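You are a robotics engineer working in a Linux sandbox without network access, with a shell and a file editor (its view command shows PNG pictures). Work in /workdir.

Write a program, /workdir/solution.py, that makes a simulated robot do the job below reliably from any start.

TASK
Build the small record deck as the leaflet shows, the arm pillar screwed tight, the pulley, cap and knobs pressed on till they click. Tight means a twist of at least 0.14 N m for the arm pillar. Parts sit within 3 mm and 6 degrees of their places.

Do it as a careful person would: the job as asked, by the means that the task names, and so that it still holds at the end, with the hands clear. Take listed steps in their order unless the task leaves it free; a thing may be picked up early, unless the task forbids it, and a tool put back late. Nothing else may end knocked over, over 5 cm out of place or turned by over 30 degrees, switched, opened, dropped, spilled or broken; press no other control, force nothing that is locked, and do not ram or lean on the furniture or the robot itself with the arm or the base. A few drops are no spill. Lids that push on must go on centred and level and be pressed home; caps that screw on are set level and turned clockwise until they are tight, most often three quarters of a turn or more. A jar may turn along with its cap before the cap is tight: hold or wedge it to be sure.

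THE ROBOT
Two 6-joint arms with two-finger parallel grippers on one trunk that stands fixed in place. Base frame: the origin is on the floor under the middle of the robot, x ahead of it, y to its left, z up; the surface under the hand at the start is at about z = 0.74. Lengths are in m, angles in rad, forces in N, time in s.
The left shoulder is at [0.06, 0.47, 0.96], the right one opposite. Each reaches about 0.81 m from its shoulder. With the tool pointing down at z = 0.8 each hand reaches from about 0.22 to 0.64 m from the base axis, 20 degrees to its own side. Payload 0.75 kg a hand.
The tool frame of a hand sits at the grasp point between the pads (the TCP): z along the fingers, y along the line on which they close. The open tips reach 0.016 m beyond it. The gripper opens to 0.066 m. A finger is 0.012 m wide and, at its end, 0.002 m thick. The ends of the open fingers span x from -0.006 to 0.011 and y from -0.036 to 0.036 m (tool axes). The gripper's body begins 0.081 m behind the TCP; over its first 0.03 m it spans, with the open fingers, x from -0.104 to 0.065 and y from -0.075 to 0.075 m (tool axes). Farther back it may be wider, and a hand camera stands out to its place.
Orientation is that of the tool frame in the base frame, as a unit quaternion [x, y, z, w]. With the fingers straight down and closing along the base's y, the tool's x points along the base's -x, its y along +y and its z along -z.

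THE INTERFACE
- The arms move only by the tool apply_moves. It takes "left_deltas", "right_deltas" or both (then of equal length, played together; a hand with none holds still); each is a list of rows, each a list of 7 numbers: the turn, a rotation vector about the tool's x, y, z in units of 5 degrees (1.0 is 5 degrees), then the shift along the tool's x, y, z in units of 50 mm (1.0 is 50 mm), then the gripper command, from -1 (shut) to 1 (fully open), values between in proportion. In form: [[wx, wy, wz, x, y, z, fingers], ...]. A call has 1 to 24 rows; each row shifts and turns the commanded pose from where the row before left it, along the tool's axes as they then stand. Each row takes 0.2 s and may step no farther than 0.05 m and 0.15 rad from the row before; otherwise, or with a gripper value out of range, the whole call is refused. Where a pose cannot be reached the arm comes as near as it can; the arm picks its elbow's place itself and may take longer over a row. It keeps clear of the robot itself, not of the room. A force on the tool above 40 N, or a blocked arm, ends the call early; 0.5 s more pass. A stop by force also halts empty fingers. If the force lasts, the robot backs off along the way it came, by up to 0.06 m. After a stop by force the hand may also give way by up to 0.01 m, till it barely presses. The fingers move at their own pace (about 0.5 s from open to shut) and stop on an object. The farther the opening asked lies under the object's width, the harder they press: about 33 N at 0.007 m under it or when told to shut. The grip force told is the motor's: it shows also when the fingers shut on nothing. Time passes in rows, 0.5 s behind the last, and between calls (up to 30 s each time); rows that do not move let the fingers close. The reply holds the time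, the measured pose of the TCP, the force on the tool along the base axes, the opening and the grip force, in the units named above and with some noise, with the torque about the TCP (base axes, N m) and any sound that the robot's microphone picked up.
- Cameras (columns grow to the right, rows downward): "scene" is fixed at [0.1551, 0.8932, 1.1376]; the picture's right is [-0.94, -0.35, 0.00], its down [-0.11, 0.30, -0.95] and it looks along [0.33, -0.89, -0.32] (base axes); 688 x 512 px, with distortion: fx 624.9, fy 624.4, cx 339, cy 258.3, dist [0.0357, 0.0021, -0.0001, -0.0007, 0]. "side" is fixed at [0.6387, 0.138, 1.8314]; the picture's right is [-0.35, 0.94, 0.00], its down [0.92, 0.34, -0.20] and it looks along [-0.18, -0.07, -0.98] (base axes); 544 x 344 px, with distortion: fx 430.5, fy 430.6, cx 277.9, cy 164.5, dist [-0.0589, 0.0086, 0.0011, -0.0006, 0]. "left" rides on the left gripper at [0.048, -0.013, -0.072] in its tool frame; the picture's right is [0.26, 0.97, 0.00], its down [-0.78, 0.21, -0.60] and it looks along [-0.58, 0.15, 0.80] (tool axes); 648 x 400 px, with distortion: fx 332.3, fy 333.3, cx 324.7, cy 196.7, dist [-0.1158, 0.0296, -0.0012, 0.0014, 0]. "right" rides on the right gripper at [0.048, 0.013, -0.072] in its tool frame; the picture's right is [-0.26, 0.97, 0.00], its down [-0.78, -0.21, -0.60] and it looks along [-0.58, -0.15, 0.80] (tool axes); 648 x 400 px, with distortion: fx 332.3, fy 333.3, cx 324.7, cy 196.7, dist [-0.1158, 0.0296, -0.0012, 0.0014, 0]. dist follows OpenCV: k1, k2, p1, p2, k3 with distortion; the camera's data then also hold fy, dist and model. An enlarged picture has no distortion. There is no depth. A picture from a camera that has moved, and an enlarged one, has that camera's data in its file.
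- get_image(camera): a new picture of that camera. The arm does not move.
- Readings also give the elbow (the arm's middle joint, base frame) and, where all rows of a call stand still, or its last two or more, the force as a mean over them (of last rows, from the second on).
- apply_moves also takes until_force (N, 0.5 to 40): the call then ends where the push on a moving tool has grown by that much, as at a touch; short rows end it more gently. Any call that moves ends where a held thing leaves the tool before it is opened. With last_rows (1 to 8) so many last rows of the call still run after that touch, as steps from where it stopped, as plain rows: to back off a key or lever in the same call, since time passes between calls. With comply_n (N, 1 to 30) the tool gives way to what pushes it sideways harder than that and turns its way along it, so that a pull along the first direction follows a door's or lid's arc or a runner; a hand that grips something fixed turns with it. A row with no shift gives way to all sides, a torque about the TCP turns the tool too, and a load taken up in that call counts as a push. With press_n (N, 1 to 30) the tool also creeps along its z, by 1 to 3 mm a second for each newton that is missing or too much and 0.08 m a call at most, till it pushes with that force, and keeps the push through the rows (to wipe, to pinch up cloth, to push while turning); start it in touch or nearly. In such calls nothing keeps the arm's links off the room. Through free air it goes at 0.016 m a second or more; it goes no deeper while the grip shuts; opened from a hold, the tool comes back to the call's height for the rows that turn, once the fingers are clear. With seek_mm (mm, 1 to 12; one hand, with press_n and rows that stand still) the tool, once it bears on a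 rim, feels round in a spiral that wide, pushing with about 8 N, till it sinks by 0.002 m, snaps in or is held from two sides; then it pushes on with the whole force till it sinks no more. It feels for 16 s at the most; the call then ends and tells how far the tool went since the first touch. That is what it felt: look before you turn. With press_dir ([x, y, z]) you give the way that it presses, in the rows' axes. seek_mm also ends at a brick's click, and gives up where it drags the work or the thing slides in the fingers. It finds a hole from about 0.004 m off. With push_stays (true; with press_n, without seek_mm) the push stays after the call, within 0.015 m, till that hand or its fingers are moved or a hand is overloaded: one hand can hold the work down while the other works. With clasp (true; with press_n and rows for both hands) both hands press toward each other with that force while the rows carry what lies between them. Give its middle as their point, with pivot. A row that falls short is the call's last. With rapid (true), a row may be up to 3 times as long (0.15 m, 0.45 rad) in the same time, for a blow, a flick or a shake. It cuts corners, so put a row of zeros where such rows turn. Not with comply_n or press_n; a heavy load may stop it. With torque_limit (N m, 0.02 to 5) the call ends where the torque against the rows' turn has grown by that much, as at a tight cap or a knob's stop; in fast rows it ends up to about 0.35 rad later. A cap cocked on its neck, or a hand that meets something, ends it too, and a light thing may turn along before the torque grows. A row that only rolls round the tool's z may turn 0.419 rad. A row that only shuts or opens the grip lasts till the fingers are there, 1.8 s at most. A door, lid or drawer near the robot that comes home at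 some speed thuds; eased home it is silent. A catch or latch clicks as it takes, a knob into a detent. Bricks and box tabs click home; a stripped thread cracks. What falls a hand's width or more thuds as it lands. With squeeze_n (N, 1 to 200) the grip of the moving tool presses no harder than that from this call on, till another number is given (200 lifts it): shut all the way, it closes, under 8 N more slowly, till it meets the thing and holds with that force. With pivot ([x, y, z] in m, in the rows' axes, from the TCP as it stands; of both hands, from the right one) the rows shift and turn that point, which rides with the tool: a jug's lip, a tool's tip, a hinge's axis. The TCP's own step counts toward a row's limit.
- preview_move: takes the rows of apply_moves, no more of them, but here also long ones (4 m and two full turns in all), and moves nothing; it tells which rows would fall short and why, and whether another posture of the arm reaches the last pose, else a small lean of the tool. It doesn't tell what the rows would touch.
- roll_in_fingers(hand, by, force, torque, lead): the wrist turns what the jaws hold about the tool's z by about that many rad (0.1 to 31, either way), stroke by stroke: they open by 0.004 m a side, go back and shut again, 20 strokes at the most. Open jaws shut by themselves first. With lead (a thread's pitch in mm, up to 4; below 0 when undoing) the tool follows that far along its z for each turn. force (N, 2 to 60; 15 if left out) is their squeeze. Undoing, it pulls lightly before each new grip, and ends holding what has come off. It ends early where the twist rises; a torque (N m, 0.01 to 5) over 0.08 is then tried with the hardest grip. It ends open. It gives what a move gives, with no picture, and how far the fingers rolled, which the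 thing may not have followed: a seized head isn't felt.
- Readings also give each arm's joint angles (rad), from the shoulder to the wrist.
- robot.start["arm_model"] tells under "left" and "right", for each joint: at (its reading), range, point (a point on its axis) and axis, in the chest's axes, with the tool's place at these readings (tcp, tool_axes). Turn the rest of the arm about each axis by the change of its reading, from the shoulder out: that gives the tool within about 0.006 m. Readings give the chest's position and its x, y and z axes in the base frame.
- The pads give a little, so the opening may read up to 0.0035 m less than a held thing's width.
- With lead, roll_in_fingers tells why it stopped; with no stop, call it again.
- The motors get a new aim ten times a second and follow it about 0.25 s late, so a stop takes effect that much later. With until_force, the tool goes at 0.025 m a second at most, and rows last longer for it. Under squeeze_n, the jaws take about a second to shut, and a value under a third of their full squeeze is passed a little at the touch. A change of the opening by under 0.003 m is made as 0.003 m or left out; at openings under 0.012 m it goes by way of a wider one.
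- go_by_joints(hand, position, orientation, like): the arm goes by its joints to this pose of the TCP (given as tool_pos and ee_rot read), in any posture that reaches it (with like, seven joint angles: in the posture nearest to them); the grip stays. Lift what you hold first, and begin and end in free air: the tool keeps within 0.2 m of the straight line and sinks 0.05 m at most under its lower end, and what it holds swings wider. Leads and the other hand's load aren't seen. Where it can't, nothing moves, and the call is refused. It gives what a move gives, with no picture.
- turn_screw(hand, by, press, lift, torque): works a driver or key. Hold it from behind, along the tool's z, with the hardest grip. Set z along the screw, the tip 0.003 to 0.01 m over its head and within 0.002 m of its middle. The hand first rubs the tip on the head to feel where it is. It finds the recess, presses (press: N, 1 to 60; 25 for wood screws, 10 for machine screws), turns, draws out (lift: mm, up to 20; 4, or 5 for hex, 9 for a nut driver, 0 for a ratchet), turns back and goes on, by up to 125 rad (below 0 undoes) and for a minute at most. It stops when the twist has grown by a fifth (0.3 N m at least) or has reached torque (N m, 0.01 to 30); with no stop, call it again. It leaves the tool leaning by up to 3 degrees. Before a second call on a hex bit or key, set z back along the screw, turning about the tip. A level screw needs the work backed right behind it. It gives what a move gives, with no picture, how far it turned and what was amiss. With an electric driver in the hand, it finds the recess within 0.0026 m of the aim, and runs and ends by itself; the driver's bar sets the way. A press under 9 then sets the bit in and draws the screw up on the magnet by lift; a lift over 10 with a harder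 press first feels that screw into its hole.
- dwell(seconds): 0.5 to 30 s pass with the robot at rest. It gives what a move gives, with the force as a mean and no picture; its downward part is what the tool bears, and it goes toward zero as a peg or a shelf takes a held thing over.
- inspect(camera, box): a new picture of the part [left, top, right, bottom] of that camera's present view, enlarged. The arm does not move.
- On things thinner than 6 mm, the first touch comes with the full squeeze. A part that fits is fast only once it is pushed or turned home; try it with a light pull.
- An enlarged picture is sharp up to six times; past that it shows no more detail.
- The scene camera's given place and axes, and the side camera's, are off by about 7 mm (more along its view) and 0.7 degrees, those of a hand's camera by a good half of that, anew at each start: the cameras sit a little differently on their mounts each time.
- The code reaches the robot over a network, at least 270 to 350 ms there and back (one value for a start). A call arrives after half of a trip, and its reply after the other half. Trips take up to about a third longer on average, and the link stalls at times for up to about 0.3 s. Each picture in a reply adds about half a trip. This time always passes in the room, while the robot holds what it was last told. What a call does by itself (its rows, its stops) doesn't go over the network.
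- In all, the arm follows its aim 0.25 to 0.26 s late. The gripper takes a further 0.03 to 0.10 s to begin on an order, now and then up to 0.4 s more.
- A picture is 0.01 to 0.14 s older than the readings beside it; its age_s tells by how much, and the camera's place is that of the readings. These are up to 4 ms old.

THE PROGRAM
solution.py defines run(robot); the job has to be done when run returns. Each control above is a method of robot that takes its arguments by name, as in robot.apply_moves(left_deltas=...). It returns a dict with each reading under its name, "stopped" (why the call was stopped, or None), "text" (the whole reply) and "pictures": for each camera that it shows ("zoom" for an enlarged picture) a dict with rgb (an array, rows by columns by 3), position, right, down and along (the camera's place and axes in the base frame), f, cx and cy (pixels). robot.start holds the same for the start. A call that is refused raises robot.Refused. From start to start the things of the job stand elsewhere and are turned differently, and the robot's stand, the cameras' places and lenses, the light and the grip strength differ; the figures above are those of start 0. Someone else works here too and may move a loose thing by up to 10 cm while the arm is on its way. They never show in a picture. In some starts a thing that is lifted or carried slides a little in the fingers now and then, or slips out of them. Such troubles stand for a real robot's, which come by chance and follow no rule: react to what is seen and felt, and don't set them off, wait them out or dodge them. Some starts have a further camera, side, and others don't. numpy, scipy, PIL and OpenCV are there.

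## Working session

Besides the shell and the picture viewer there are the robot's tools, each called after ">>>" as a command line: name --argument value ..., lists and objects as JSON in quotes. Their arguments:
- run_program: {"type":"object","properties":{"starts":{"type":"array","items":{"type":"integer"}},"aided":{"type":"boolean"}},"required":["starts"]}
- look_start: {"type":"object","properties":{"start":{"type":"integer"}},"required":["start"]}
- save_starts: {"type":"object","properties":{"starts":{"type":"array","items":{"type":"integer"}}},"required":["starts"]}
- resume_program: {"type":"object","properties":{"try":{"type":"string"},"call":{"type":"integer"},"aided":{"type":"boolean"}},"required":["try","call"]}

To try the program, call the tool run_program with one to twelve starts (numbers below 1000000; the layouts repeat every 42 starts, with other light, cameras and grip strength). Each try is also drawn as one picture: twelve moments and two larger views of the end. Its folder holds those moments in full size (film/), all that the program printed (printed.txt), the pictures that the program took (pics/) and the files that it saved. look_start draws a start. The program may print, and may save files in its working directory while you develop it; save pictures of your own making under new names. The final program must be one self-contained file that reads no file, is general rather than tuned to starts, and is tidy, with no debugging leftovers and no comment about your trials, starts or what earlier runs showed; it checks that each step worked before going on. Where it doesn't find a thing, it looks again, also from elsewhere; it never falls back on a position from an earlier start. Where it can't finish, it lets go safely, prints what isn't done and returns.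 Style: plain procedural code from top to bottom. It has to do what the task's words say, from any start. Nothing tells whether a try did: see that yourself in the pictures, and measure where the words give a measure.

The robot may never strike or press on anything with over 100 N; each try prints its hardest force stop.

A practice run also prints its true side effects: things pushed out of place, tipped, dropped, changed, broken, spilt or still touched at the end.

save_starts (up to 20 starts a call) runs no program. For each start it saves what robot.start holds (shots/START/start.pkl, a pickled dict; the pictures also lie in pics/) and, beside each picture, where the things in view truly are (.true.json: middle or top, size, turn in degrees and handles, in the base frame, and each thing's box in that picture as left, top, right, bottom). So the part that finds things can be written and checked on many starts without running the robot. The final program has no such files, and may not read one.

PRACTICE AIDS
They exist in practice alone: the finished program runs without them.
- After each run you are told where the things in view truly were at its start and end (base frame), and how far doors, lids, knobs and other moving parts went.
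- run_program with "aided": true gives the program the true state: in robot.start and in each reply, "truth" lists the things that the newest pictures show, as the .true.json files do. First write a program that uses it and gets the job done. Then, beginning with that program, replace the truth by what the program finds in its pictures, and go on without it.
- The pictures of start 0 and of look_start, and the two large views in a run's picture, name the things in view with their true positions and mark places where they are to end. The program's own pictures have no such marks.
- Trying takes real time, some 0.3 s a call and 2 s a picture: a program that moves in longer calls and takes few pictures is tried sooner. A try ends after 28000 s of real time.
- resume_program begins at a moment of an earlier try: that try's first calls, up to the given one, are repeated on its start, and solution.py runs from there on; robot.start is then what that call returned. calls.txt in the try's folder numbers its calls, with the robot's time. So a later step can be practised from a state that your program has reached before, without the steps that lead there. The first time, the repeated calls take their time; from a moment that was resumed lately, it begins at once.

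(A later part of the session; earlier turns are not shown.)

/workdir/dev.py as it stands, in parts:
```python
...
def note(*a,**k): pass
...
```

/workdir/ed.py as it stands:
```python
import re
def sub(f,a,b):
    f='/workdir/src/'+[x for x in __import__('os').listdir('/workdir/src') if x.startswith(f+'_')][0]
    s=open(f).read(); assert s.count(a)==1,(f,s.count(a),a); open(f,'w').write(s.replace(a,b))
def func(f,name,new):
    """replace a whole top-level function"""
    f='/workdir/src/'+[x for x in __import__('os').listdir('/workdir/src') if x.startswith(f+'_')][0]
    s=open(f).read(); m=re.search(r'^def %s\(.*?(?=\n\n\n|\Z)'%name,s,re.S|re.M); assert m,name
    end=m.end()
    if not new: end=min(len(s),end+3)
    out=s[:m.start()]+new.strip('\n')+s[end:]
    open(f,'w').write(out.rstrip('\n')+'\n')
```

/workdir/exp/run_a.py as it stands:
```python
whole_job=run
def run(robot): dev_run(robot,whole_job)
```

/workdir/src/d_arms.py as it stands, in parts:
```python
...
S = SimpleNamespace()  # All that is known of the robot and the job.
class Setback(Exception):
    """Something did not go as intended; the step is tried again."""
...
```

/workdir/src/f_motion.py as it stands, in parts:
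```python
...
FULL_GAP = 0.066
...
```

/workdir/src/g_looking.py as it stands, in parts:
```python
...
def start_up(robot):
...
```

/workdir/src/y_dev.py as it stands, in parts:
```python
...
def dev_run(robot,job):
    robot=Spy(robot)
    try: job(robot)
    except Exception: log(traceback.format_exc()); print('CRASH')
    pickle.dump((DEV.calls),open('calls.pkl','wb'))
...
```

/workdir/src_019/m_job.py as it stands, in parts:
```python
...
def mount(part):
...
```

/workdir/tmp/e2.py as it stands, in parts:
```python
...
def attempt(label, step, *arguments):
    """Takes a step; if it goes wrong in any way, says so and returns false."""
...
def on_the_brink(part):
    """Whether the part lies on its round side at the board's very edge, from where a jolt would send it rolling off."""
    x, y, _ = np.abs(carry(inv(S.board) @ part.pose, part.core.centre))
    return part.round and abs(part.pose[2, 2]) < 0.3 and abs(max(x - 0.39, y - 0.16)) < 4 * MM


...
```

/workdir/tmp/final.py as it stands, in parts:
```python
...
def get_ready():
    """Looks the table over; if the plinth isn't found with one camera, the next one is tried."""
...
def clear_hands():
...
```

```bash
cd /workdir && cat src/d_arms.py src/e_room.py src/f_motion.py
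```

```text
# ---------------------------------------------------------------- the arms' geometry and its errors
# Joint vectors are (waist, shoulder, elbow, forearm roll, wrist pitch, wrist roll), signed as the right arm reads them.

SHOULDERS = {"left": np.array([0.06, 0.47, 0.96]), "right": np.array([0.06, -0.47, 0.96])}
JOINT_SIGNS = {"left": np.array([-1, 1, 1, -1, 1, -1]), "right": np.ones(6)}
UPPER_ARM, FOREARM, HAND = np.array([0.05955, 0, 0.3]), 0.3, 0.1998
TOOL_AXES = np.array([[0, 0, 1], [0, 1, 0], [-1, 0, 0]])
# Usable ranges: they leave out the stretched elbow and the straight wrist.
JOINT_LOW, JOINT_HIGH = np.array([-1.7, -1.2, 0.45, -2.4, 0.3, -2.9]), np.array([1.7, 1.17, 2.85, 2.4, 1.95, 2.9])

# The calibration holds, for each arm, six joint offsets, five joints' give under gravity and a twist of the tool;
# then the plinth's x, y, z and heading. These are the spreads before anything is seen.
ARM_SPREADS = np.r_[0.03, 0.015, 0.015, 0.06, 0.06, 0.08, [0.006] * 5, [1.5 * MM] * 3, [0.3 * DEG] * 3]
PLINTH_SPREADS = np.array([0.03, 0.03, 0.003, 0.2])
PLINTH_STATE = slice(2 * len(ARM_SPREADS), None)
TABLE_HEIGHT = 0.74

S = SimpleNamespace()  # All that is known of the robot and the job.


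class Setback(Exception):
    """Something did not go as intended; the step is tried again."""


def chain(arm, q):
    """The tool's pose, and the joints' axes and points, at these joint angles."""
    waist = rot(EZ * q[0])
    upper = waist @ rot(EY * q[1])
    fore = upper @ rot(EY * (q[2] - np.pi / 2))
    wrist = fore @ rot(EX * q[3]) @ rot(EY * q[4])
    elbow_at = arm.shoulder + upper @ UPPER_ARM
    wrist_at = elbow_at + fore[:, 0] * FOREARM
    tool = frame(wrist_at + wrist[:, 0] * HAND, wrist @ rot(EX * q[5]) @ TOOL_AXES)
    axes = np.array([EZ, waist[:, 1], waist[:, 1], fore[:, 0], wrist[:, 1], wrist[:, 0]])
    return tool, axes, np.array([arm.shoulder] * 2 + [elbow_at] + [wrist_at] * 3)


def joints_for(arm, T):
    """The joint angles for one tool pose or a stack of them; a pose too far away gives a stretched elbow."""
    wrist = T[..., :3, 3] - T[..., :3, 2] * HAND - arm.shoulder
    waist, out = np.arctan2(wrist[..., 1], wrist[..., 0]), np.hypot(wrist[..., 0], wrist[..., 1])
    span, upper = np.hypot(out, wrist[..., 2]), norm(UPPER_ARM)
    rise = np.arctan2(wrist[..., 2], out) + np.arccos(
        np.clip((upper ** 2 + span ** 2 - FOREARM ** 2) / (2 * upper * span), -1, 1))
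    slope = np.arctan2(wrist[..., 2] - upper * np.sin(rise), out - upper * np.cos(rise))
    shoulder = np.arctan2(UPPER_ARM[2], UPPER_ARM[0]) - rise
    along = np.stack([np.cos(waist) * np.cos(slope), np.sin(waist) * np.cos(slope), np.sin(slope)], -1)
    across = np.stack([-np.sin(waist), np.cos(waist), 0 * waist], -1)
    M = np.stack([along, across, np.cross(along, across)], -2) @ T[..., :3, :3] @ TOOL_AXES.T
    return np.stack([waist, shoulder, np.pi / 2 - slope - shoulder, np.arctan2(M[..., 1, 0], -M[..., 2, 0]),
                     np.arccos(np.clip(M[..., 0, 0], -1, 1)), np.arctan2(M[..., 0, 1], M[..., 0, 2])], -1)


def joints_at(arm, T, near):
    """Sharpens coarsely read joint angles with a pose that was read beside them."""
    tool, axes, points = chain(arm, near)
    weights = np.r_[[1 / (0.05 * MM)] * 3, [1 / 0.001] * 3]
    slopes = np.c_[np.cross(axes, tool[:3, 3] - points), axes].T * weights[:, None]
    return near + np.linalg.solve(slopes.T @ slopes + np.eye(6) / 0.001 ** 2,
                                  slopes.T @ (twist_between(tool, T) * weights))


def gravity_levers(arm, q):
    """The load of gravity on each joint but the waist, as a share of the usual."""
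    tool, axes, points = chain(arm, q)
    lever = carry(tool, (-0.015, 0, -0.11)) - points
    return (lever[:, 0] * axes[:, 1] - lever[:, 1] * axes[:, 0])[1:] / (0.4, 0.3, 0.06, 0.06, 0.015)


def joint_errors(arm, q, calibration):
    own = calibration[arm.state]
    return own[:6] + np.r_[0, own[6:11] * gravity_levers(arm, q)]


def tool_error(arm, calibration):
    return nudged(np.eye(4), calibration[arm.state][11:])


def true_tool(arm, q=None, calibration=None):
    """Where the tool really is when the joints read q."""
    q = arm.q if q is None else q
    calibration = S.calibration if calibration is None else calibration
    return chain(arm, q + joint_errors(arm, q, calibration))[0] @ tool_error(arm, calibration)


def reading_for(arm, T):
    """What the joints must read for the tool really to be at T."""
    q = joints_for(arm, T @ inv(tool_error(arm, S.calibration)))
    return q - joint_errors(arm, q - S.calibration[arm.state][:6], S.calibration)


def within_reach(arm, T, margin=0.0):
    q = joints_for(arm, T) - S.calibration[arm.state][:6]
    return ((q > JOINT_LOW + margin) & (q < JOINT_HIGH - margin)).all(-1)


def plinth_pose(calibration=None):
    x, y, z, turn = (S.calibration if calibration is None else calibration)[PLINTH_STATE]
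    return frame((x, y, z), rot(EZ * turn))


# ---------------------------------------------------------------- free space
# The room is a map of heights on a millimetre grid, in three versions with growing margins round the things.

EXACT, TIGHT, ROOMY = 0, 1, 2
MAP_CORNER, MAP_SIZE = np.array([-0.1, -0.9]), (1100, 1800)


def cells(points):
    return np.round((points[..., :2] - MAP_CORNER) / MM).astype(np.int32)


def raise_ground(ground, corners):
    spots = cv2.convexHull(np.ascontiguousarray(cells(corners)[:, ::-1]))[:, 0]
    low, high = np.clip(spots.min(0), 0, None), np.clip(spots.max(0) + 1, 0, None)
    patch = ground[low[1]:high[1], low[0]:high[0]]
    if patch.size:
        np.maximum(patch, cv2.fillConvexPoly(np.zeros_like(patch), spots - low, float(corners[:, 2].max())), out=patch)


def bodies(without=()):
    """The shapes and poses of all that is known to stand on the table."""
    fixed = [] if S.board is None else [(BOARD, S.board), (HOLDERS, S.board), (SHAPES["plinth"], plinth_pose())]
    return fixed + [(part.shape, pose_of(part)) for part in S.parts
                    if part.pose is not None and not any(part is other for other in without)]


def pose_of(part):
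    """A mounted part's pose is kept in the plinth's frame."""
    return plinth_pose() @ part.pose if part.mounted else part.pose


def ground_map(things):
    """Heights of the table, the robot's stand, the leaflet behind the board and the given things."""
    ground = np.full(MAP_SIZE, TABLE_HEIGHT, np.float32)
    raise_ground(ground, np.array([(x, y, 0.85) for x in (-0.1, 0.185) for y in (-0.9, 0.9)]))
    for shoulder in SHOULDERS.values():
        raise_ground(ground, shoulder + np.array([(x, y, 0.04) for x in (-0.1, 0.1) for y in (-0.1, 0.1)]))
    if S.board is None:
        raise_ground(ground, np.array([(x, y, 0.85) for x in (0.2, 0.8) for y in (-0.7, 0.7)]))
    board = frame((0.44, 0, TABLE_HEIGHT + BOARD_THICKNESS), rot(EZ * -np.pi / 2)) if S.board is None else S.board
    for back in np.arange(0, 0.16, 0.008):
        raise_ground(ground, carry(board, [(x, y, 1.8 * back - 0.008) for x in (-0.3, 0.3) for y in (0.195 + back, 0.6)]))
    for shape, T in things:
        for solid in shape.solids:
            raise_ground(ground, carry(T, solid.corners))
    discs = [cv2.getStructuringElement(cv2.MORPH_ELLIPSE, (n, n)) for n in (5, 17)]
    return np.array([ground, cv2.dilate(ground, discs[0]), cv2.dilate(ground, discs[1]) + 4 * MM])


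def fixed_ground():
    """Heights of the table, the board, the tone arm's pedestal, the plinth and the platter on it, drawn in at their edges."""
    ground = np.full(MAP_SIZE, S.board[2, 3] - BOARD_THICKNESS, np.float32)
    raise_ground(ground, carry(S.board, BOARD.corners))
    raise_ground(ground, carry(S.board, HOLDERS.solids[0].corners))
    raise_ground(ground, carry(plinth_pose(), SHAPES["plinth"].solids[0].corners))
    for part in S.parts:
        if part.name == "platter" and part.mounted:
            raise_ground(ground, carry(pose_of(part), part.shape.solids[1].corners))
    return cv2.erode(ground, np.ones((5, 5)))


def height_at(ground, points):
    spots = np.clip(cells(points), 0, np.array(MAP_SIZE) - 1)
    return ground[spots[..., 0], spots[..., 1]]


def skin(shape, spacing):
    """Points on the surfaces of a shape's solids, about `spacing` apart."""
    points = []
    for solid in shape.solids:
        for a, b, c in solid.corners[ConvexHull(solid.corners).simplices]:
            n = int(max(norm(a - b), norm(b - c), norm(c - a)) / spacing * 1.5) + 1
            i, j = np.triu_indices(n + 1)
            points.append(a + np.outer(j / n, b - a) + np.outer(i / n, c - b))
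    points = np.vstack(points)
    points = points[np.argsort(-np.linalg.norm(points - points.mean(0), axis=1))]
    return points[np.unique(np.round(points / spacing), axis=0, return_index=True)[1]]


BODY_SKIN = skin(GRIPPER_BODY, 14 * MM)
FINGER_SKIN = np.r_[[p for p in skin(fingers(0), 3.5 * MM) if p[2] > -12 * MM],
                    [p for p in skin(fingers(0), 9 * MM) if p[2] <= -12 * MM]]


def hand_points(gap):
    """Points on the gripper, and for each the least map that it must clear: the exact one near the finger tips."""
    points = np.r_[FINGER_SKIN + np.outer(np.sign(FINGER_SKIN[:, 1]), EY * gap / 2), BODY_SKIN]
    return points, np.where(points[:, 2] < -25 * MM, TIGHT, EXACT)


def clearance(ground, T, points, maps):
    """The least height of the points over the ground, for one pose or a stack of them."""
    placed = points @ np.swapaxes(T[..., :3, :3], -1, -2) + T[..., None, :3, 3]
    spots = np.clip(cells(placed), 0, np.array(MAP_SIZE) - 1)
    return (placed[..., 2] - ground[maps, spots[..., 0], spots[..., 1]]).min(-1)


# ---------------------------------------------------------------- moving
# Friction keeps each joint anywhere in a band round its command. An arm's `lag` is how far each joint reads
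# above its command while it turns upward; turning downward it reads a band's width higher.

FRICTION_BAND = np.array([6, 44, 14, 4, 7, 6]) * 0.001
USUAL_LAG = np.array([-2.5, 8, -3, -2, -3, -2.5]) * 0.001
LAG_RANGE = np.array([5, 18, 10, 8, 8, 6]) * 0.001
JOINT_STIFFNESS = np.array([140, 265, 227, 75, 140, 25])  # N m for each radian that a joint is held off its command.
FULL_GAP = 0.066
PARKED = np.array([0, -0.45, 1.75, 0, 1.5, 0])


def distance_to_hands(part):
    """How far the nearest hand is from a mounted or held part, or from the part that it sits on."""
    if not part.mounted:
        return 0.0 if any(arm.held is part for arm in S.arms) else np.inf
    carrier = part_named(part.base) if part.base else part
    return min(np.linalg.norm(carry(pose_of(carrier), carrier.skin) - true_tool(arm)[:3, 3], axis=1).min() for arm in S.arms)


def listen(reply):
    """Notes when a part is heard to click home or to pop off again; it is the one that a hand is nearest to."""
    sounds = " ".join(line for line in reply.get("text", "").splitlines() if "heard" in line)
    for sound in re.findall("snap|click|pop", sounds):
        parts = [part for part in S.parts if part.fastening == "click" and part.fastened == (sound == "pop")]
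        part = min(parts, key=distance_to_hands, default=None)
        if part and np.isfinite(distance_to_hands(part)):
            part.fastened, part.done, part.efforts = sound != "pop", False, 0
            note('heard', part, None, [], sound)
    return reply


def take_reading(reading):
    S.reading = listen(reading)
    for arm in S.arms:
        arm.q = joints_at(arm, read_tool(arm), np.delete(reading[arm.name + "_joint angles"], 2) * JOINT_SIGNS[arm.name])
        arm.gap = reading[arm.name + "_finger_gap"]


def read_tool(arm):
    return frame(S.reading[arm.name + "_tool_pos"], Rotation.from_quat(S.reading[arm.name + "_ee_rot"]).as_matrix())


def force_on(arm):
    return np.array(S.reading[arm.name + "_ft_force"])


def strain_for(arm, force, point):
    """How far the command must lie beyond the joints for this point of the tool to press with this force."""
    tool, axes, points = chain(arm, arm.q)
    return np.cross(axes, carry(tool, point) - points) @ force / JOINT_STIFFNESS


def side_pull(arm, point, way):
    """A blocked point that is commanded along `way` swerves, since the joints give unevenly. This sideways shift of
    the command, for each length by which the point is held back, keeps it pressing straight."""
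    tool, axes, points = chain(arm, arm.q)
    shift = strain_for(arm, way, point) @ np.cross(axes, carry(tool, point) - points)
    return shift / (shift @ way) - way


def guess_command(arm):
    """Infers the command from the readings, after a call that has set it to the measured pose."""
    bearing = strain_for(arm, -EZ * np.clip(force_on(arm)[2] - 3, 0, 8), np.zeros(3))
    arm.aim = arm.q + bearing - arm.lag - FRICTION_BAND * (0.5, 0, 0.5, 0.5, 0.5, 0.5)


def send_rows(arm, rows, **options):
    """Plays these rows; false if the call was cut short."""
    rows = [[float(value) for value in row] + [float(2 * arm.opening / FULL_GAP - 1)] for row in rows]
    take_reading(S.robot.apply_moves(**{arm.name + "_deltas": rows}, **options))
    if S.reading["stopped"] or "out of reach" in S.reading["text"]:
        guess_command(arm)
        return False
    return True


def command(arm, aims):
    """Commands these joint angles, a row each; false if the call was cut short."""
    rows = []
    for aim in aims:
        step = inv(chain(arm, arm.aim)[0]) @ chain(arm, aim)[0]
        parts = int(max(norm(step[:3, 3]) / 0.045, norm(rotvec(step[:3, :3])) / 0.14)) + 1
        poses = [chain(arm, q)[0] for q in np.linspace(arm.aim, aim, parts + 1)]
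        steps = [inv(a) @ b for a, b in zip(poses, poses[1:])]
        rows += [np.r_[rotvec(s[:3, :3]) / (5 * DEG), s[:3, 3] / 0.05] for s in steps]
        arm.aim = aim
    return all(send_rows(arm, rows[first:first + 24]) for first in range(0, len(rows), 24))


def learn_lag(arm, way, gain):
    """Updates the lag of the joints that have just turned this way (1, -1 or 0 for each)."""
    strain = arm.q - arm.aim
    edge = strain - FRICTION_BAND * (way < 0)
    lag = np.clip(arm.lag + gain * (way != 0) * (edge - arm.lag), strain - FRICTION_BAND, strain)
    arm.lag = np.clip(lag, USUAL_LAG - LAG_RANGE, USUAL_LAG + LAG_RANGE)
    arm.aim = arm.aim + lag - arm.lag  # Any more than that means that the command is not where it was thought to be.


def follow(arm, path, free=True):
    """Leads the joints through these readings, taking up the friction band wherever one turns back."""
    start = arm.q
    lag, aims, last = np.clip(start - arm.aim, arm.lag, arm.lag + FRICTION_BAND), [], start
    way = np.zeros(6)
    for q in path:
        moving = np.abs(q - last) > 0.0004
        way, last = np.where(moving, np.sign(q - last), way), np.where(moving, q, last)
        aims.append(q - np.where(way > 0, arm.lag, np.where(way < 0, arm.lag + FRICTION_BAND, lag)))
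    if not command(arm, aims):
        return False
    if free:
        learn_lag(arm, way * (np.abs(path - start).max(0) > 0.002), 0.85)
    return True


def paced(arm, path, stride):
    """The path cut into rows of about this length, with shorter ones at both ends."""
    poses = [chain(arm, q)[0] for q in path]
    steps = [twist_between(a, b) for a, b in zip(poses, poses[1:])]
    run = np.r_[0, np.cumsum([max(norm(s[:3]), 0.25 * norm(s[3:])) + 1e-9 for s in steps])]
    count = int(run[-1] / stride) + 1
    strides = np.r_[0.4, np.ones(count), 0.4, 0.12, 0.04] if run[-1] > 2 * MM else np.ones(1)
    marks = np.cumsum(strides) / strides.sum() * run[-1]
    return np.array([np.interp(marks, run, joint) for joint in np.transpose(path)]).T


def straight_path(arm, T):
    here = true_tool(arm)
    step = twist_between(here, T)
    return [arm.q] + [reading_for(arm, nudged(here, step * share)) for share in np.linspace(0, 1, 9)[1:]]


def glide(arm, T, stride=0.012, free=True):
    """Takes the tool to T on a straight line; false if the call was cut short."""
    path = np.array(straight_path(arm, T))
    if ((path[-1] < JOINT_LOW - 0.12) | (path[-1] > JOINT_HIGH + 0.06)).any() or np.abs(np.diff(path, axis=0)).max() > 0.5:
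        raise Setback("a pose is out of the arm's reach")
    return follow(arm, paced(arm, path, stride), free)


def withdraw(arm, shift):
    """Draws the tool back by this shift, or by as much of it as the arm can."""
    stops = [shifted(true_tool(arm), share * shift) for share in np.linspace(0, 1, 8)]
    return glide(arm, [T for T in stops if T is stops[0] or within_reach(arm, T, -0.05)][-1], stride=0.007, free=False)


CUBE = np.stack(np.meshgrid(*[np.linspace(-1, 1, 21)] * 3), -1).reshape(-1, 3)


def nudge(arm, point, shift, way, free=True):
    """Shifts a point that rides with the tool by a few millimetres, most exactly across `way`.

    Small turns are followed unevenly, so the command is only shifted: as far as it takes with the joints' friction."""
    tool, axes, points = chain(arm, arm.q)
    per_shift = np.linalg.inv(np.c_[np.cross(axes, tool[:3, 3] - points), axes].T)[:, :3]
    lever, weights = np.cross(axes, carry(tool, point) - points), np.eye(3) - 0.7 * np.outer(way, way)
    best = shift
    for span in (7 * MM, 0.8 * MM):
        tries = best + span * CUBE
        strain = arm.q - arm.aim - tries @ per_shift.T
        turns = np.clip(strain, arm.lag, arm.lag + FRICTION_BAND) - strain
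        pick = ((((turns @ lever - shift) @ weights) ** 2).sum(1) + 0.01 * ((tries - shift) ** 2).sum(1)).argmin()
        best, turn = tries[pick], turns[pick]
    aimed = chain(arm, arm.aim)[0]
    arm.aim = joints_for(arm, shifted(aimed, best))
    if not send_rows(arm, [np.r_[0, 0, 0, best @ aimed[:3, :3] / 0.1]] * 2):
        return False
    if free:
        learn_lag(arm, np.sign(turn) * (np.abs(turn) > 0.0005), 0.5)
    return True


def must(done):
    if not done:
        raise Setback("the arm was stopped")


def miss_of(arm, T, point, way):
    """How far the point lies from where it would with the tool at T: across `way`, and short along it."""
    miss = carry(T, point) - carry(true_tool(arm), point)
    return miss - way * (miss @ way), float(miss @ way)


def close_in(arm, T, point, way, gap, tolerance, slack=3.5 * MM):
    """Creeps along `way` toward the tool pose T till the point is in line with its place, and short of it by the gap
    or up to `slack` more."""
    for _ in range(8):
        across, short = miss_of(arm, T, point, way)
        spare = short - gap
        note('close', None, None, [], np.r_[across, spare] * 1000)
        if norm(across) < tolerance and -1 * MM < spare < slack:
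            return
        if force_on(arm) @ way < -17 and spare > 3 * MM:
            raise Setback("something is in the way")
        step = spare - 0.3 * slack
        must(nudge(arm, point, 0.85 * across + way * np.minimum(step, max(2 * MM, step - 2 * MM)), way))


def lean(arm, force, point):
    """Makes a point of the tool press on what it touches with this force; false if the call was cut short."""
    strain = strain_for(arm, force, point)
    edge = np.clip(strain / 0.01, -1, 1) * (0.5, 1, 1, 0, 0, 0)
    return command(arm, np.linspace(arm.aim, arm.q + strain - arm.lag - FRICTION_BAND * (1 - edge) / 2, 4)[1:])


def set_fingers(arm, opening):
    arm.opening = float(np.clip(opening, 0, FULL_GAP))
    send_rows(arm, np.zeros((2, 6)))


def way_up(arm, q, ground, points):
    """Joint readings that lead straight up from q till these points on the tool are well clear of everything."""
    path, T = [q], true_tool(arm, q)
    while len(path) < 10 and clearance(ground, T, points, ROOMY) < 0.012 and within_reach(arm, shifted(T, EZ * 0.008), -0.05):
        T = shifted(T, EZ * 0.008)
        path.append(reading_for(arm, T))


def travel(arm, goal):
    """Swings the joints to these readings, in an arch high enough to clear everything."""
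    gaps = np.linspace(arm.gap, arm.opening, 1 if arm.held else int(abs(arm.opening - arm.gap) / (8 * MM)) + 2)
    points = np.unique(np.vstack([hand_points(gap)[0] for gap in gaps]), axis=0)
    if arm.held:
        points = np.r_[points, carry(arm.grasp, arm.held.skin)]
    ground = ground_map(bodies())
    up, down = way_up(arm, arm.q, ground, points), way_up(arm, goal, ground, points)[::-1]
    if norm(true_tool(arm, goal)[:2, 3] - true_tool(arm)[:2, 3]) < 0.004 and np.abs(goal - arm.q).max() < 0.15:
        up, down = up[:1], down[-1:]
    share = np.linspace(0, 1, 61)[:, None]
    arch = np.minimum(1, 7 * np.minimum(share, 1 - share)) * np.array([0, -1, 0, 0, 0, 0])
    across = np.clip(1.2 * share - 0.1, 0, 1)
    best = None
    for height in np.arange(0, 0.65, 0.05):
        path = up[-1] + (across if height else share) * (down[0] - up[-1]) + height * arch
        tools = np.array([true_tool(arm, q) for q in path])
        free = clearance(ground, tools, points, ROOMY)
        ends = [free[end] - 0.004 + 0.5 * np.linalg.norm(tools[:, :3, 3] - tools[end, :3, 3], axis=1) for end in (0, -1)]
        lack = (np.minimum(0.012, np.minimum(*ends)) - free).max()
        if best is None or lack < best[0]:
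            best = (lack, path)
        if lack <= 0:
            break
    rise, rest = paced(arm, up, 0.012)[:-2], paced(arm, np.r_[best[1], down], 0.022 if arm.held else 0.032)
    if len(rise) and len(gaps) > 2:  # The fingers stay as they are till they are clear.
        opening, arm.opening = arm.opening, arm.gap
        risen, arm.opening, rise = follow(arm, rise, free=False), opening, rise[:0]
        must(risen)
    must(follow(arm, np.r_[rise, rest]))


def park(arm):
    if np.abs(arm.q - PARKED).max() > 0.1:
        travel(arm, PARKED)


def go(arm, T):
    """Takes the tool to T through free space, with the other arm out of the way."""
    for other in S.arms:
        if other is not arm:
            park(other)
    travel(arm, reading_for(arm, T))
```

```bash
cd /workdir && for d in runs/034_* runs/033_* runs/032_start55; do echo $d $(ls $d | head -30) ; done; du -sh runs; df -h . | tail -1; grep -n "both_ways((0, 0, 13)" src/h_parts.py; grep -l "out of the arm's reach" runs/0[23]*/printed.txt
```

```text
runs/034_start42 n
runs/034_start43 n
runs/034_start44 n
runs/034_start46 n
runs/034_start47 n
runs/034_start48 n
runs/034_start50 n
runs/034_start55 n
runs/033_start55 n
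runs/032_start55 n
8.1G	runs
/dev/vda        252G  9.6G   72G  12% /
83:                  both_ways((0, -3, 14), EX, 16) + both_ways((0, 0, 13), EY, 30), box_ways,
runs/025_start6/printed.txt
runs/026_start13/printed.txt
runs/028_start13/printed.txt
```

```bash
cd /workdir && for d in runs/0[23]*; do echo $d $(ls $d | wc -l) $(ls $d/n 2>/dev/null| wc -l) $(du -sm $d | cut -f1); done | tail -45; ls; ls shots | wc -l; ls -la solution.py src exp | head -80
```

```text
runs/025_start9 6 474 204
runs/026_start12 6 539 279
runs/026_start13 6 774 420
runs/026_start3 6 437 233
runs/026_start7 6 425 177
runs/027_start7 7 58 14
runs/028_start10 6 607 168
runs/028_start13 6 553 240
runs/028_start14 6 383 109
runs/028_start15 6 380 106
runs/028_start16 6 347 83
runs/028_start18 6 344 85
runs/028_start19 6 350 76
runs/029_start10 1 0 1
runs/029_start13 1 0 1
runs/029_start20 1 0 1
runs/029_start21 1 0 1
runs/029_start22 1 0 1
runs/029_start23 1 0 1
runs/029_start24 1 0 1
runs/029_start25 1 0 1
runs/031_start25 1 0 1
runs/031_start26 1 0 1
runs/031_start27 1 0 1
runs/031_start28 1 0 1
runs/031_start29 1 0 1
runs/031_start30 1 0 1
runs/031_start31 1 0 1
runs/032_start45 1 0 1
runs/032_start49 1 0 1
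runs/032_start52 1 0 1
runs/032_start55 1 0 1
runs/032_start63 1 0 1
runs/032_start67 1 0 1
runs/032_start70 1 0 1
runs/032_start73 1 0 1
runs/033_start55 1 0 1
runs/034_start42 1 0 1
runs/034_start43 1 0 1
runs/034_start44 1 0 1
runs/034_start46 1 0 1
runs/034_start47 1 0 1
runs/034_start48 1 0 1
runs/034_start50 1 0 1
runs/034_start55 1 0 1
bundle.py
dev.py
ed.py
exp
final.py
lg
mk
mont.py
pics
py
runs
shots
solution.py
sq
src
src_019
src_022
src_025
src_026
src_028
src_029b
src_033
start0
tmp
28
-rw-r--r-- 1 agent agent 135013 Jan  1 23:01 solution.py

exp:
total 264
drwxr-xr-x  3 agent agent 4096 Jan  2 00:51 .
drwxr-xr-x 16 agent agent 4096 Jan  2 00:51 ..
-rw-r--r--  1 agent agent 2357 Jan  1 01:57 b1.py
-rw-r--r--  1 agent agent 3235 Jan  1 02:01 b2.py
-rw-r--r--  1 agent agent 1067 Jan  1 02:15 c1.py
-rw-r--r--  1 agent agent 1371 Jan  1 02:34 c2.py
-rw-r--r--  1 agent agent 1397 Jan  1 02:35 c3.py
-rw-r--r--  1 agent agent  998 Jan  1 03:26 calls.py
-rw-r--r--  1 agent agent  983 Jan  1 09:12 cl.py
-rw-r--r--  1 agent agent 1237 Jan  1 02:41 d1.py
-rw-r--r--  1 agent agent 1201 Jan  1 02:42 d2.py
-rw-r--r--  1 agent agent 2701 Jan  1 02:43 d3.py
-rw-r--r--  1 agent agent  800 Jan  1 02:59 d4.py
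-rw-r--r--  1 agent agent  747 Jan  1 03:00 d5.py
-rw-r--r--  1 agent agent  912 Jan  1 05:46 d6.py
-rw-r--r--  1 agent agent  850 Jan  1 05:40 d7.py
-rw-r--r--  1 agent agent  543 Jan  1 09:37 f1.py
-rw-r--r--  1 agent agent  482 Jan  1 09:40 f2.py
-rw-r--r--  1 agent agent  780 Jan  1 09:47 f3.py
-rw-r--r--  1 agent agent  339 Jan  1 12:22 f4.py
-rw-r--r--  1 agent agent 1013 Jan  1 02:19 fr3.py
-rw-r--r--  1 agent agent  673 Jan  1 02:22 fr4.py
-rw-r--r--  1 agent agent  584 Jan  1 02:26 fr5.py
-rw-r--r--  1 agent agent 1541 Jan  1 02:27 fr6.py
-rw-r--r--  1 agent agent 1623 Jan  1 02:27 fr7.py
-rw-r--r--  1 agent agent 1520 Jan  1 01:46 fric.py
-rw-r--r--  1 agent agent 1900 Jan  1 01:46 fric2.py
-rw-r--r--  1 agent agent  423 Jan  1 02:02 g1.py
-rw-r--r--  1 agent agent 1188 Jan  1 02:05 g2.py
-rw-r--r--  1 agent agent 1960 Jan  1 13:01 ih.py
-rw-r--r--  1 agent agent 1420 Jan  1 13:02 ih2.py
-rw-r--r--  1 agent agent 1626 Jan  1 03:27 j1.py
-rw-r--r--  1 agent agent  760 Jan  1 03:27 j2.py
-rw-r--r--  1 agent agent 1268 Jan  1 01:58 k1.py
-rw-r--r--  1 agent agent 2495 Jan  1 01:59 k2.py
-rw-r--r--  1 agent agent 1954 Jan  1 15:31 lv.py
-rw-r--r--  1 agent agent  484 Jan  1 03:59 mem.py
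-rw-r--r--  1 agent agent  906 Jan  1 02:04 o1.py
drwxr-xr-x  2 agent agent 4096 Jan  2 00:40 old
-rw-r--r--  1 agent agent  482 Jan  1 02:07 p1.py
-rw-r--r--  1 agent agent 2230 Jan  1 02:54 pl1.py
-rw-r--r--  1 agent agent 1496 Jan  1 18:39 pl2.py
-rw-r--r--  1 agent agent 1256 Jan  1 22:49 pl3.py
-rw-r--r--  1 agent agent 1213 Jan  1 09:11 pr.py
-rw-r--r--  1 agent agent 1599 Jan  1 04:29 press1.py
-rw-r--r--  1 agent agent 1917 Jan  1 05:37 press2.py
-rw-r--r--  1 agent agent  536 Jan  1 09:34 pull.py
-rw-r--r--  1 agent agent  904 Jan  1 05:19 r1.py
-rw-r--r--  1 agent agent 1614 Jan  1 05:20 r2.py
-rw-r--r--  1 agent agent  945 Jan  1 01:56 reach.py
-rw-r--r--  1 agent agent  910 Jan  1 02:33 reach2.py
-rw-r--r--  1 agent agent  151 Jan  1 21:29 res.py
-rw-r--r--  1 agent agent  878 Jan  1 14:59 rp.py
-rw-r--r--  1 agent agent   55 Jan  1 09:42 run_a.py
-rw-r--r--  1 agent agent 1203 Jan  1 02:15 run_fric.py
-rw-r--r--  1 agent agent  894 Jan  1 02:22 run_fric2.py
-rw-r--r--  1 agent agent 2072 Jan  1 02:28 run_servo.py
-rw-r--r--  1 agent agent  332 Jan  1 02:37 run_survey.py
-rw-r--r--  1 agent agent 2041 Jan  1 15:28 sb.py
-rw-r--r--  1 agent agent  991 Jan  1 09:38 sl.py
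-rw-r--r--  1 agent agent 1021 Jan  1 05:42 t1.py
-rw-r--r--  1 agent agent 1747 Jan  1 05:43 t2.py
-rw-r--r--  1 agent agent  971 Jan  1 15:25 ta.py
-rw-r--r--  1 agent agent 1010 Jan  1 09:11 tr.py
-rw-r--r--  1 agent agent  731 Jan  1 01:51 v1.py
-rw-r--r--  1 agent agent  430 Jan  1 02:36 v2.py

src:
total 168
drwxr-xr-x  2 agent agent  4096 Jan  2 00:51 .
drwxr-xr-x 16 agent agent  4096 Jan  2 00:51 ..
-rw-r--r--  1 agent agent  2078 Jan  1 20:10 a_geometry.py
-rw-r--r--  1 agent agent 10807 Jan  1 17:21 b_shapes.py
-rw-r--r--  1 agent agent 11362 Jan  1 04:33 c_vision.py
-rw-r--r--  1 agent agent  4953 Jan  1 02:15 d_arms.py
-rw-r--r--  1 agent agent  4702 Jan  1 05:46 e_room.py
```

```bash
cd /workdir && ls -la src | tail -16; diff -r src src_033 | head -40; cat src/[a-w]_*.py src/y_dev.py exp/run_a.py | diff - solution.py | head; ls exp/hs.py exp/hr.py exp/mo.py exp/mf.py exp/run_pop.py 2>&1; find runs -path '*/n/*' -type f -delete; find runs -name 'ck_*.pkl' -delete; du -sh runs; du -sm runs/* | sort -n | tail -5
```

```text
drwxr-xr-x 16 agent agent  4096 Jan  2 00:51 ..
-rw-r--r--  1 agent agent  2078 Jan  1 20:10 a_geometry.py
-rw-r--r--  1 agent agent 10807 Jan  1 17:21 b_shapes.py
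-rw-r--r--  1 agent agent 11362 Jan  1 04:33 c_vision.py
-rw-r--r--  1 agent agent  4953 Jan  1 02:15 d_arms.py
-rw-r--r--  1 agent agent  4702 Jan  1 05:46 e_room.py
-rw-r--r--  1 agent agent 12223 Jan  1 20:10 f_motion.py
-rw-r--r--  1 agent agent 17584 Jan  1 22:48 g_looking.py
-rw-r--r--  1 agent agent  6666 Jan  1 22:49 h_parts.py
-rw-r--r--  1 agent agent  7470 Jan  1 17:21 i_planning.py
-rw-r--r--  1 agent agent 12621 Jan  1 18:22 j_finding.py
-rw-r--r--  1 agent agent 20139 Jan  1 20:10 k_handling.py
-rw-r--r--  1 agent agent  6661 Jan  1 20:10 l_fastening.py
-rw-r--r--  1 agent agent  6200 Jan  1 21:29 m_room.py
-rw-r--r--  1 agent agent  7393 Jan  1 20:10 n_job.py
-rw-r--r--  1 agent agent  4099 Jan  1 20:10 y_dev.py
Only in src: a_geometry.py
Only in src: b_shapes.py
Only in src: c_vision.py
Only in src: d_arms.py
Only in src: e_room.py
Only in src: f_motion.py
Only in src: g_looking.py
Only in src: h_parts.py
Only in src: i_planning.py
Only in src: j_finding.py
Only in src: k_handling.py
Only in src: l_fastening.py
Only in src: m_room.py
Only in src: n_job.py
Only in src: y_dev.py
ls: cannot access 'exp/hs.py': No such file or directory
ls: cannot access 'exp/hr.py': No such file or directory
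ls: cannot access 'exp/mo.py': No such file or directory
ls: cannot access 'exp/mf.py': No such file or directory
ls: cannot access 'exp/run_pop.py': No such file or directory
525M	runs
17	runs/022_start4
19	runs/022_start17
19	runs/022_start2
33	runs/005_start5
33	runs/005_start9
```

```bash
cd /workdir && rm -rf src_033 src_019 src_022 src_025 src_026 && cp -r src src_034 && python3 - <<'EOF'
from ed import *
sub('f','''[float(2 * arm.opening / FULL_GAP - 1)]''','''[float(np.clip(2 * arm.opening / FULL_GAP - 1, -1, 1))]''')
sub('f','''        raise Setback("a pose is out of the arm's reach")''','''        note('reach', None, None, [], (arm.name, path[0], path[-1], np.abs(np.diff(path, axis=0)).max(0), [f.name for f in traceback.extract_stack()[-5:]]))
        raise Setback("a pose is out of the arm's reach")''')
EOF
cat > exp/run_two.py <<'EOF'
def job(robot):
    start_up(robot); get_ready('scene')
    for part in S.parts:
        if part.pose is not None and on_the_brink(part):
            attempt(part.label, lift_away, part); clear_hands(); attempt(part.label, locate, part)
    for part in S.parts[:2]:
        note('checkpoint', part, None, []); mount(part)
    note('checkpoint', S.parts[2], None, [])
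def run(robot): dev_run(robot,job)
EOF
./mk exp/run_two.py
```

```text
2667 solution.py
```

>>> run_program --starts '[47,48,42,55]' --aided true

```text
start 47: the program ran to its end; ended at 441 s after 190 calls; force stops 0; side effects: none; picture: runs/035_start47/film.png
truly, at the start (base frame, m): deck plinth middle [0.465, -0.04, 0.776], turned -90.0 degrees; idler wheel middle [0.375, 0.249, 0.756], turned -88.0 degrees; platter spindle middle [0.326, 0.288, 0.785], turned 83.0 degrees; deck platter middle [0.515, 0.257, 0.767], turned -94.0 degrees; record weight middle [0.632, -0.34, 0.758], turned -83.0 degrees; arm rest middle [0.43, -0.375, 0.776], turned -90.0 degrees; tone arm middle [0.513, -0.235, 0.77], turned -90.0 degrees; counterweight middle [0.515, -0.357, 0.762], turned -117.0 degrees; headshell middle [0.379, -0.366, 0.76], turned -149.0 degrees; motor pulley middle [0.612, -0.085, 0.757], turned 35.0 degrees; arm pillar middle [0.573, -0.357, 0.763], turned -104.0 degrees; pivot cap middle [0.568, -0.285, 0.757], turned -176.0 degrees; deck knob middle [0.304, 0.042, 0.753], turned 102.0 degrees; deck knob middle [0.366, -0.261, 0.758], turned 120.0 degrees; record deck parts board middle [0.475, -0.04, 0.756], turned -90.0 degrees
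truly, at the end (base frame, m): deck plinth middle [0.465, -0.04, 0.776], turned -90.0 degrees; idler wheel middle [0.514, 0.025, 0.795], turned -8.0 degrees; platter spindle middle [0.326, 0.288, 0.785], turned 84.0 degrees; deck platter middle [0.515, 0.257, 0.767], turned -94.0 degrees; record weight middle [0.632, -0.34, 0.758], turned -83.0 degrees; arm rest middle [0.43, -0.375, 0.776], turned -90.0 degrees; tone arm middle [0.513, -0.235, 0.77], turned -90.0 degrees; counterweight middle [0.515, -0.357, 0.762], turned -117.0 degrees; headshell middle [0.379, -0.366, 0.76], turned -149.0 degrees; motor pulley middle [0.487, 0.035, 0.795], turned 93.0 degrees; arm pillar middle [0.57, -0.356, 0.763], turned 167.0 degrees; pivot cap middle [0.568, -0.285, 0.757], turned -176.0 degrees; deck knob middle [0.304, 0.042, 0.752], turned 102.0 degrees; deck knob middle [0.366, -0.261, 0.758], turned 120.0 degrees; record deck parts board middle [0.475, -0.04, 0.756], turned -90.0 degrees; record deck leaflet middle [0.81, 0.04, 0.873], turned -89.0 degrees

start 48: the program ran to its end; ended at 418 s after 189 calls; force stops 0; side effects: none; picture: runs/035_start48/film.png
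truly, at the start (base frame, m): deck plinth middle [0.515, -0.09, 0.776], turned -90.0 degrees; idler wheel middle [0.372, 0.2, 0.756], turned 108.0 degrees; platter spindle middle [0.376, 0.321, 0.775], turned -150.0 degrees; deck platter middle [0.622, 0.186, 0.767], turned -92.0 degrees; record weight middle [0.68, -0.395, 0.758], turned 78.0 degrees; arm rest middle [0.48, -0.425, 0.776], turned -90.0 degrees; tone arm middle [0.563, -0.285, 0.77], turned -90.0 degrees; counterweight middle [0.378, -0.427, 0.762], turned -86.0 degrees; headshell middle [0.512, -0.347, 0.76], turned -145.0 degrees; motor pulley middle [0.419, 0.096, 0.757], turned -173.0 degrees; arm pillar middle [0.429, -0.344, 0.763], turned 37.0 degrees; pivot cap middle [0.607, -0.407, 0.757], turned -90.0 degrees; deck knob middle [0.354, -0.337, 0.753], turned -38.0 degrees; deck knob middle [0.421, -0.416, 0.758], turned -36.0 degrees; record deck parts board middle [0.525, -0.09, 0.756], turned -90.0 degrees
truly, at the end (base frame, m): deck plinth middle [0.515, -0.09, 0.776], turned -90.0 degrees; idler wheel middle [0.564, -0.024, 0.795], turned 6.0 degrees; platter spindle middle [0.376, 0.321, 0.775], turned -150.0 degrees; deck platter middle [0.622, 0.186, 0.767], turned -92.0 degrees; record weight middle [0.68, -0.395, 0.758], turned 78.0 degrees; arm rest middle [0.48, -0.425, 0.776], turned -90.0 degrees; tone arm middle [0.563, -0.285, 0.77], turned -90.0 degrees; counterweight middle [0.378, -0.427, 0.762], turned -86.0 degrees; headshell middle [0.512, -0.347, 0.76], turned -145.0 degrees; motor pulley middle [0.537, -0.015, 0.795], turned 138.0 degrees; arm pillar middle [0.431, -0.346, 0.763], turned -44.0 degrees; pivot cap middle [0.607, -0.407, 0.757], turned -90.0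 degrees; deck knob middle [0.354, -0.337, 0.753], turned -37.0 degrees; deck knob middle [0.421, -0.416, 0.758], turned -36.0 degrees; record deck parts board middle [0.525, -0.09, 0.756], turned -90.0 degrees; record deck leaflet middle [0.868, -0.118, 0.873], turned -85.0 degrees

start 42: the program ran to its end; ended at 638 s after 327 calls; force stops 0; side effects: none; picture: runs/035_start42/film.png
truly, at the start (base frame, m): deck plinth middle [0.487, -0.008, 0.776], turned -160.0 degrees; idler wheel middle [0.307, 0.376, 0.754], turned -104.0 degrees; platter spindle middle [0.359, 0.247, 0.785], turned 160.0 degrees; deck platter middle [0.522, 0.313, 0.767], turned 60.0 degrees; record weight middle [0.622, -0.233, 0.758], turned 126.0 degrees; arm rest middle [0.434, -0.321, 0.776], turned -89.0 degrees; tone arm middle [0.515, -0.18, 0.77], turned -89.0 degrees; counterweight middle [0.407, -0.214, 0.762], turned -156.0 degrees; headshell middle [0.602, -0.306, 0.76], turned -69.0 degrees; motor pulley middle [0.361, 0.178, 0.757], turned 28.0 degrees; arm pillar middle [0.509, -0.295, 0.763], turned -171.0 degrees; pivot cap middle [0.557, -0.268, 0.757], turned 42.0 degrees; deck knob middle [0.346, -0.359, 0.758], turned -60.0 degrees; deck knob middle [0.326, -0.315, 0.758], turned 117.0 degrees; record deck parts board middle [0.475, 0.015, 0.756], turned -89.0 degrees
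truly, at the end (base frame, m): deck plinth middle [0.487, -0.008, 0.776], turned -160.0 degrees; idler wheel middle [0.565, -0.032, 0.795], turned -13.0 degrees; platter spindle middle [0.36, 0.247, 0.785], turned 160.0 degrees; deck platter middle [0.522, 0.313, 0.767], turned 60.0 degrees; record weight middle [0.622, -0.233, 0.758], turned 126.0 degrees; arm rest middle [0.434, -0.321, 0.776], turned -89.0 degrees; tone arm middle [0.515, -0.18, 0.77], turned -89.0 degrees; counterweight middle [0.407, -0.214, 0.762], turned -156.0 degrees; headshell middle [0.603, -0.306, 0.76], turned -69.0 degrees; motor pulley middle [0.565, -0.003, 0.795], turned 138.0 degrees; arm pillar middle [0.509, -0.293, 0.763], turned 103.0 degrees; pivot cap middle [0.557, -0.268, 0.757], turned 42.0 degrees; deck knob middle [0.346, -0.359, 0.758], turned -60.0 degrees; deck knob middle [0.326, -0.315, 0.758], turned 117.0 degrees; record deck parts board middle [0.476, 0.014, 0.756], turned -89.0 degrees; record deck leaflet middle [0.797, -0.016, 0.873], turned -99.0 degrees
idler wheel: something is in the way
idler wheel: it did not go on

start 55: the program ran to its end; ended at 391 s after 167 calls; force stops 0; side effects: none; picture: runs/035_start55/film.png
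truly, at the start (base frame, m): deck plinth middle [0.515, -0.049, 0.776], turned 2.0 degrees; idler wheel middle [0.307, 0.314, 0.753], turned -82.0 degrees; platter spindle middle [0.308, 0.369, 0.775], turned 90.0 degrees; deck platter middle [0.525, 0.331, 0.767], turned -16.0 degrees; record weight middle [0.57, -0.375, 0.758], turned -90.0 degrees; arm rest middle [0.43, -0.375, 0.776], turned -90.0 degrees; tone arm middle [0.513, -0.235, 0.77], turned -90.0 degrees; counterweight middle [0.427, -0.272, 0.762], turned -26.0 degrees; headshell middle [0.631, -0.364, 0.76], turned -13.0 degrees; motor pulley middle [0.54, 0.174, 0.757], turned -179.0 degrees; arm pillar middle [0.466, -0.39, 0.763], turned -76.0 degrees; pivot cap middle [0.499, -0.275, 0.757], turned 172.0 degrees; deck knob middle [0.321, 0.075, 0.758], turned 77.0 degrees; deck knob middle [0.355, -0.35, 0.758], turned 175.0 degrees; record deck parts board middle [0.475, -0.04, 0.756], turned -90.0 degrees
truly, at the end (base frame, m): deck plinth middle [0.515, -0.049, 0.776], turned 2.0 degrees; idler wheel middle [0.447, -0.003, 0.795], turned 72.0 degrees; platter spindle middle [0.308, 0.369, 0.775], turned 90.0 degrees; deck platter middle [0.525, 0.331, 0.767], turned -16.0 degrees; record weight middle [0.57, -0.375, 0.758], turned -90.0 degrees; arm rest middle [0.43, -0.375, 0.776], turned -90.0 degrees; tone arm middle [0.513, -0.235, 0.77], turned -90.0 degrees; counterweight middle [0.427, -0.272, 0.762], turned -26.0 degrees; headshell middle [0.631, -0.364, 0.76], turned -13.0 degrees; motor pulley middle [0.439, -0.03, 0.795], turned 154.0 degrees; arm pillar middle [0.466, -0.39, 0.763], turned -76.0 degrees; pivot cap middle [0.499, -0.275, 0.757], turned 172.0 degrees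; deck knob middle [0.321, 0.075, 0.758], turned 77.0 degrees; deck knob middle [0.355, -0.35, 0.758], turned 175.0 degrees; record deck parts board middle [0.475, -0.04, 0.756], turned -90.0 degrees; record deck leaflet middle [0.802, -0.067, 0.873], turned -97.0 degrees
```

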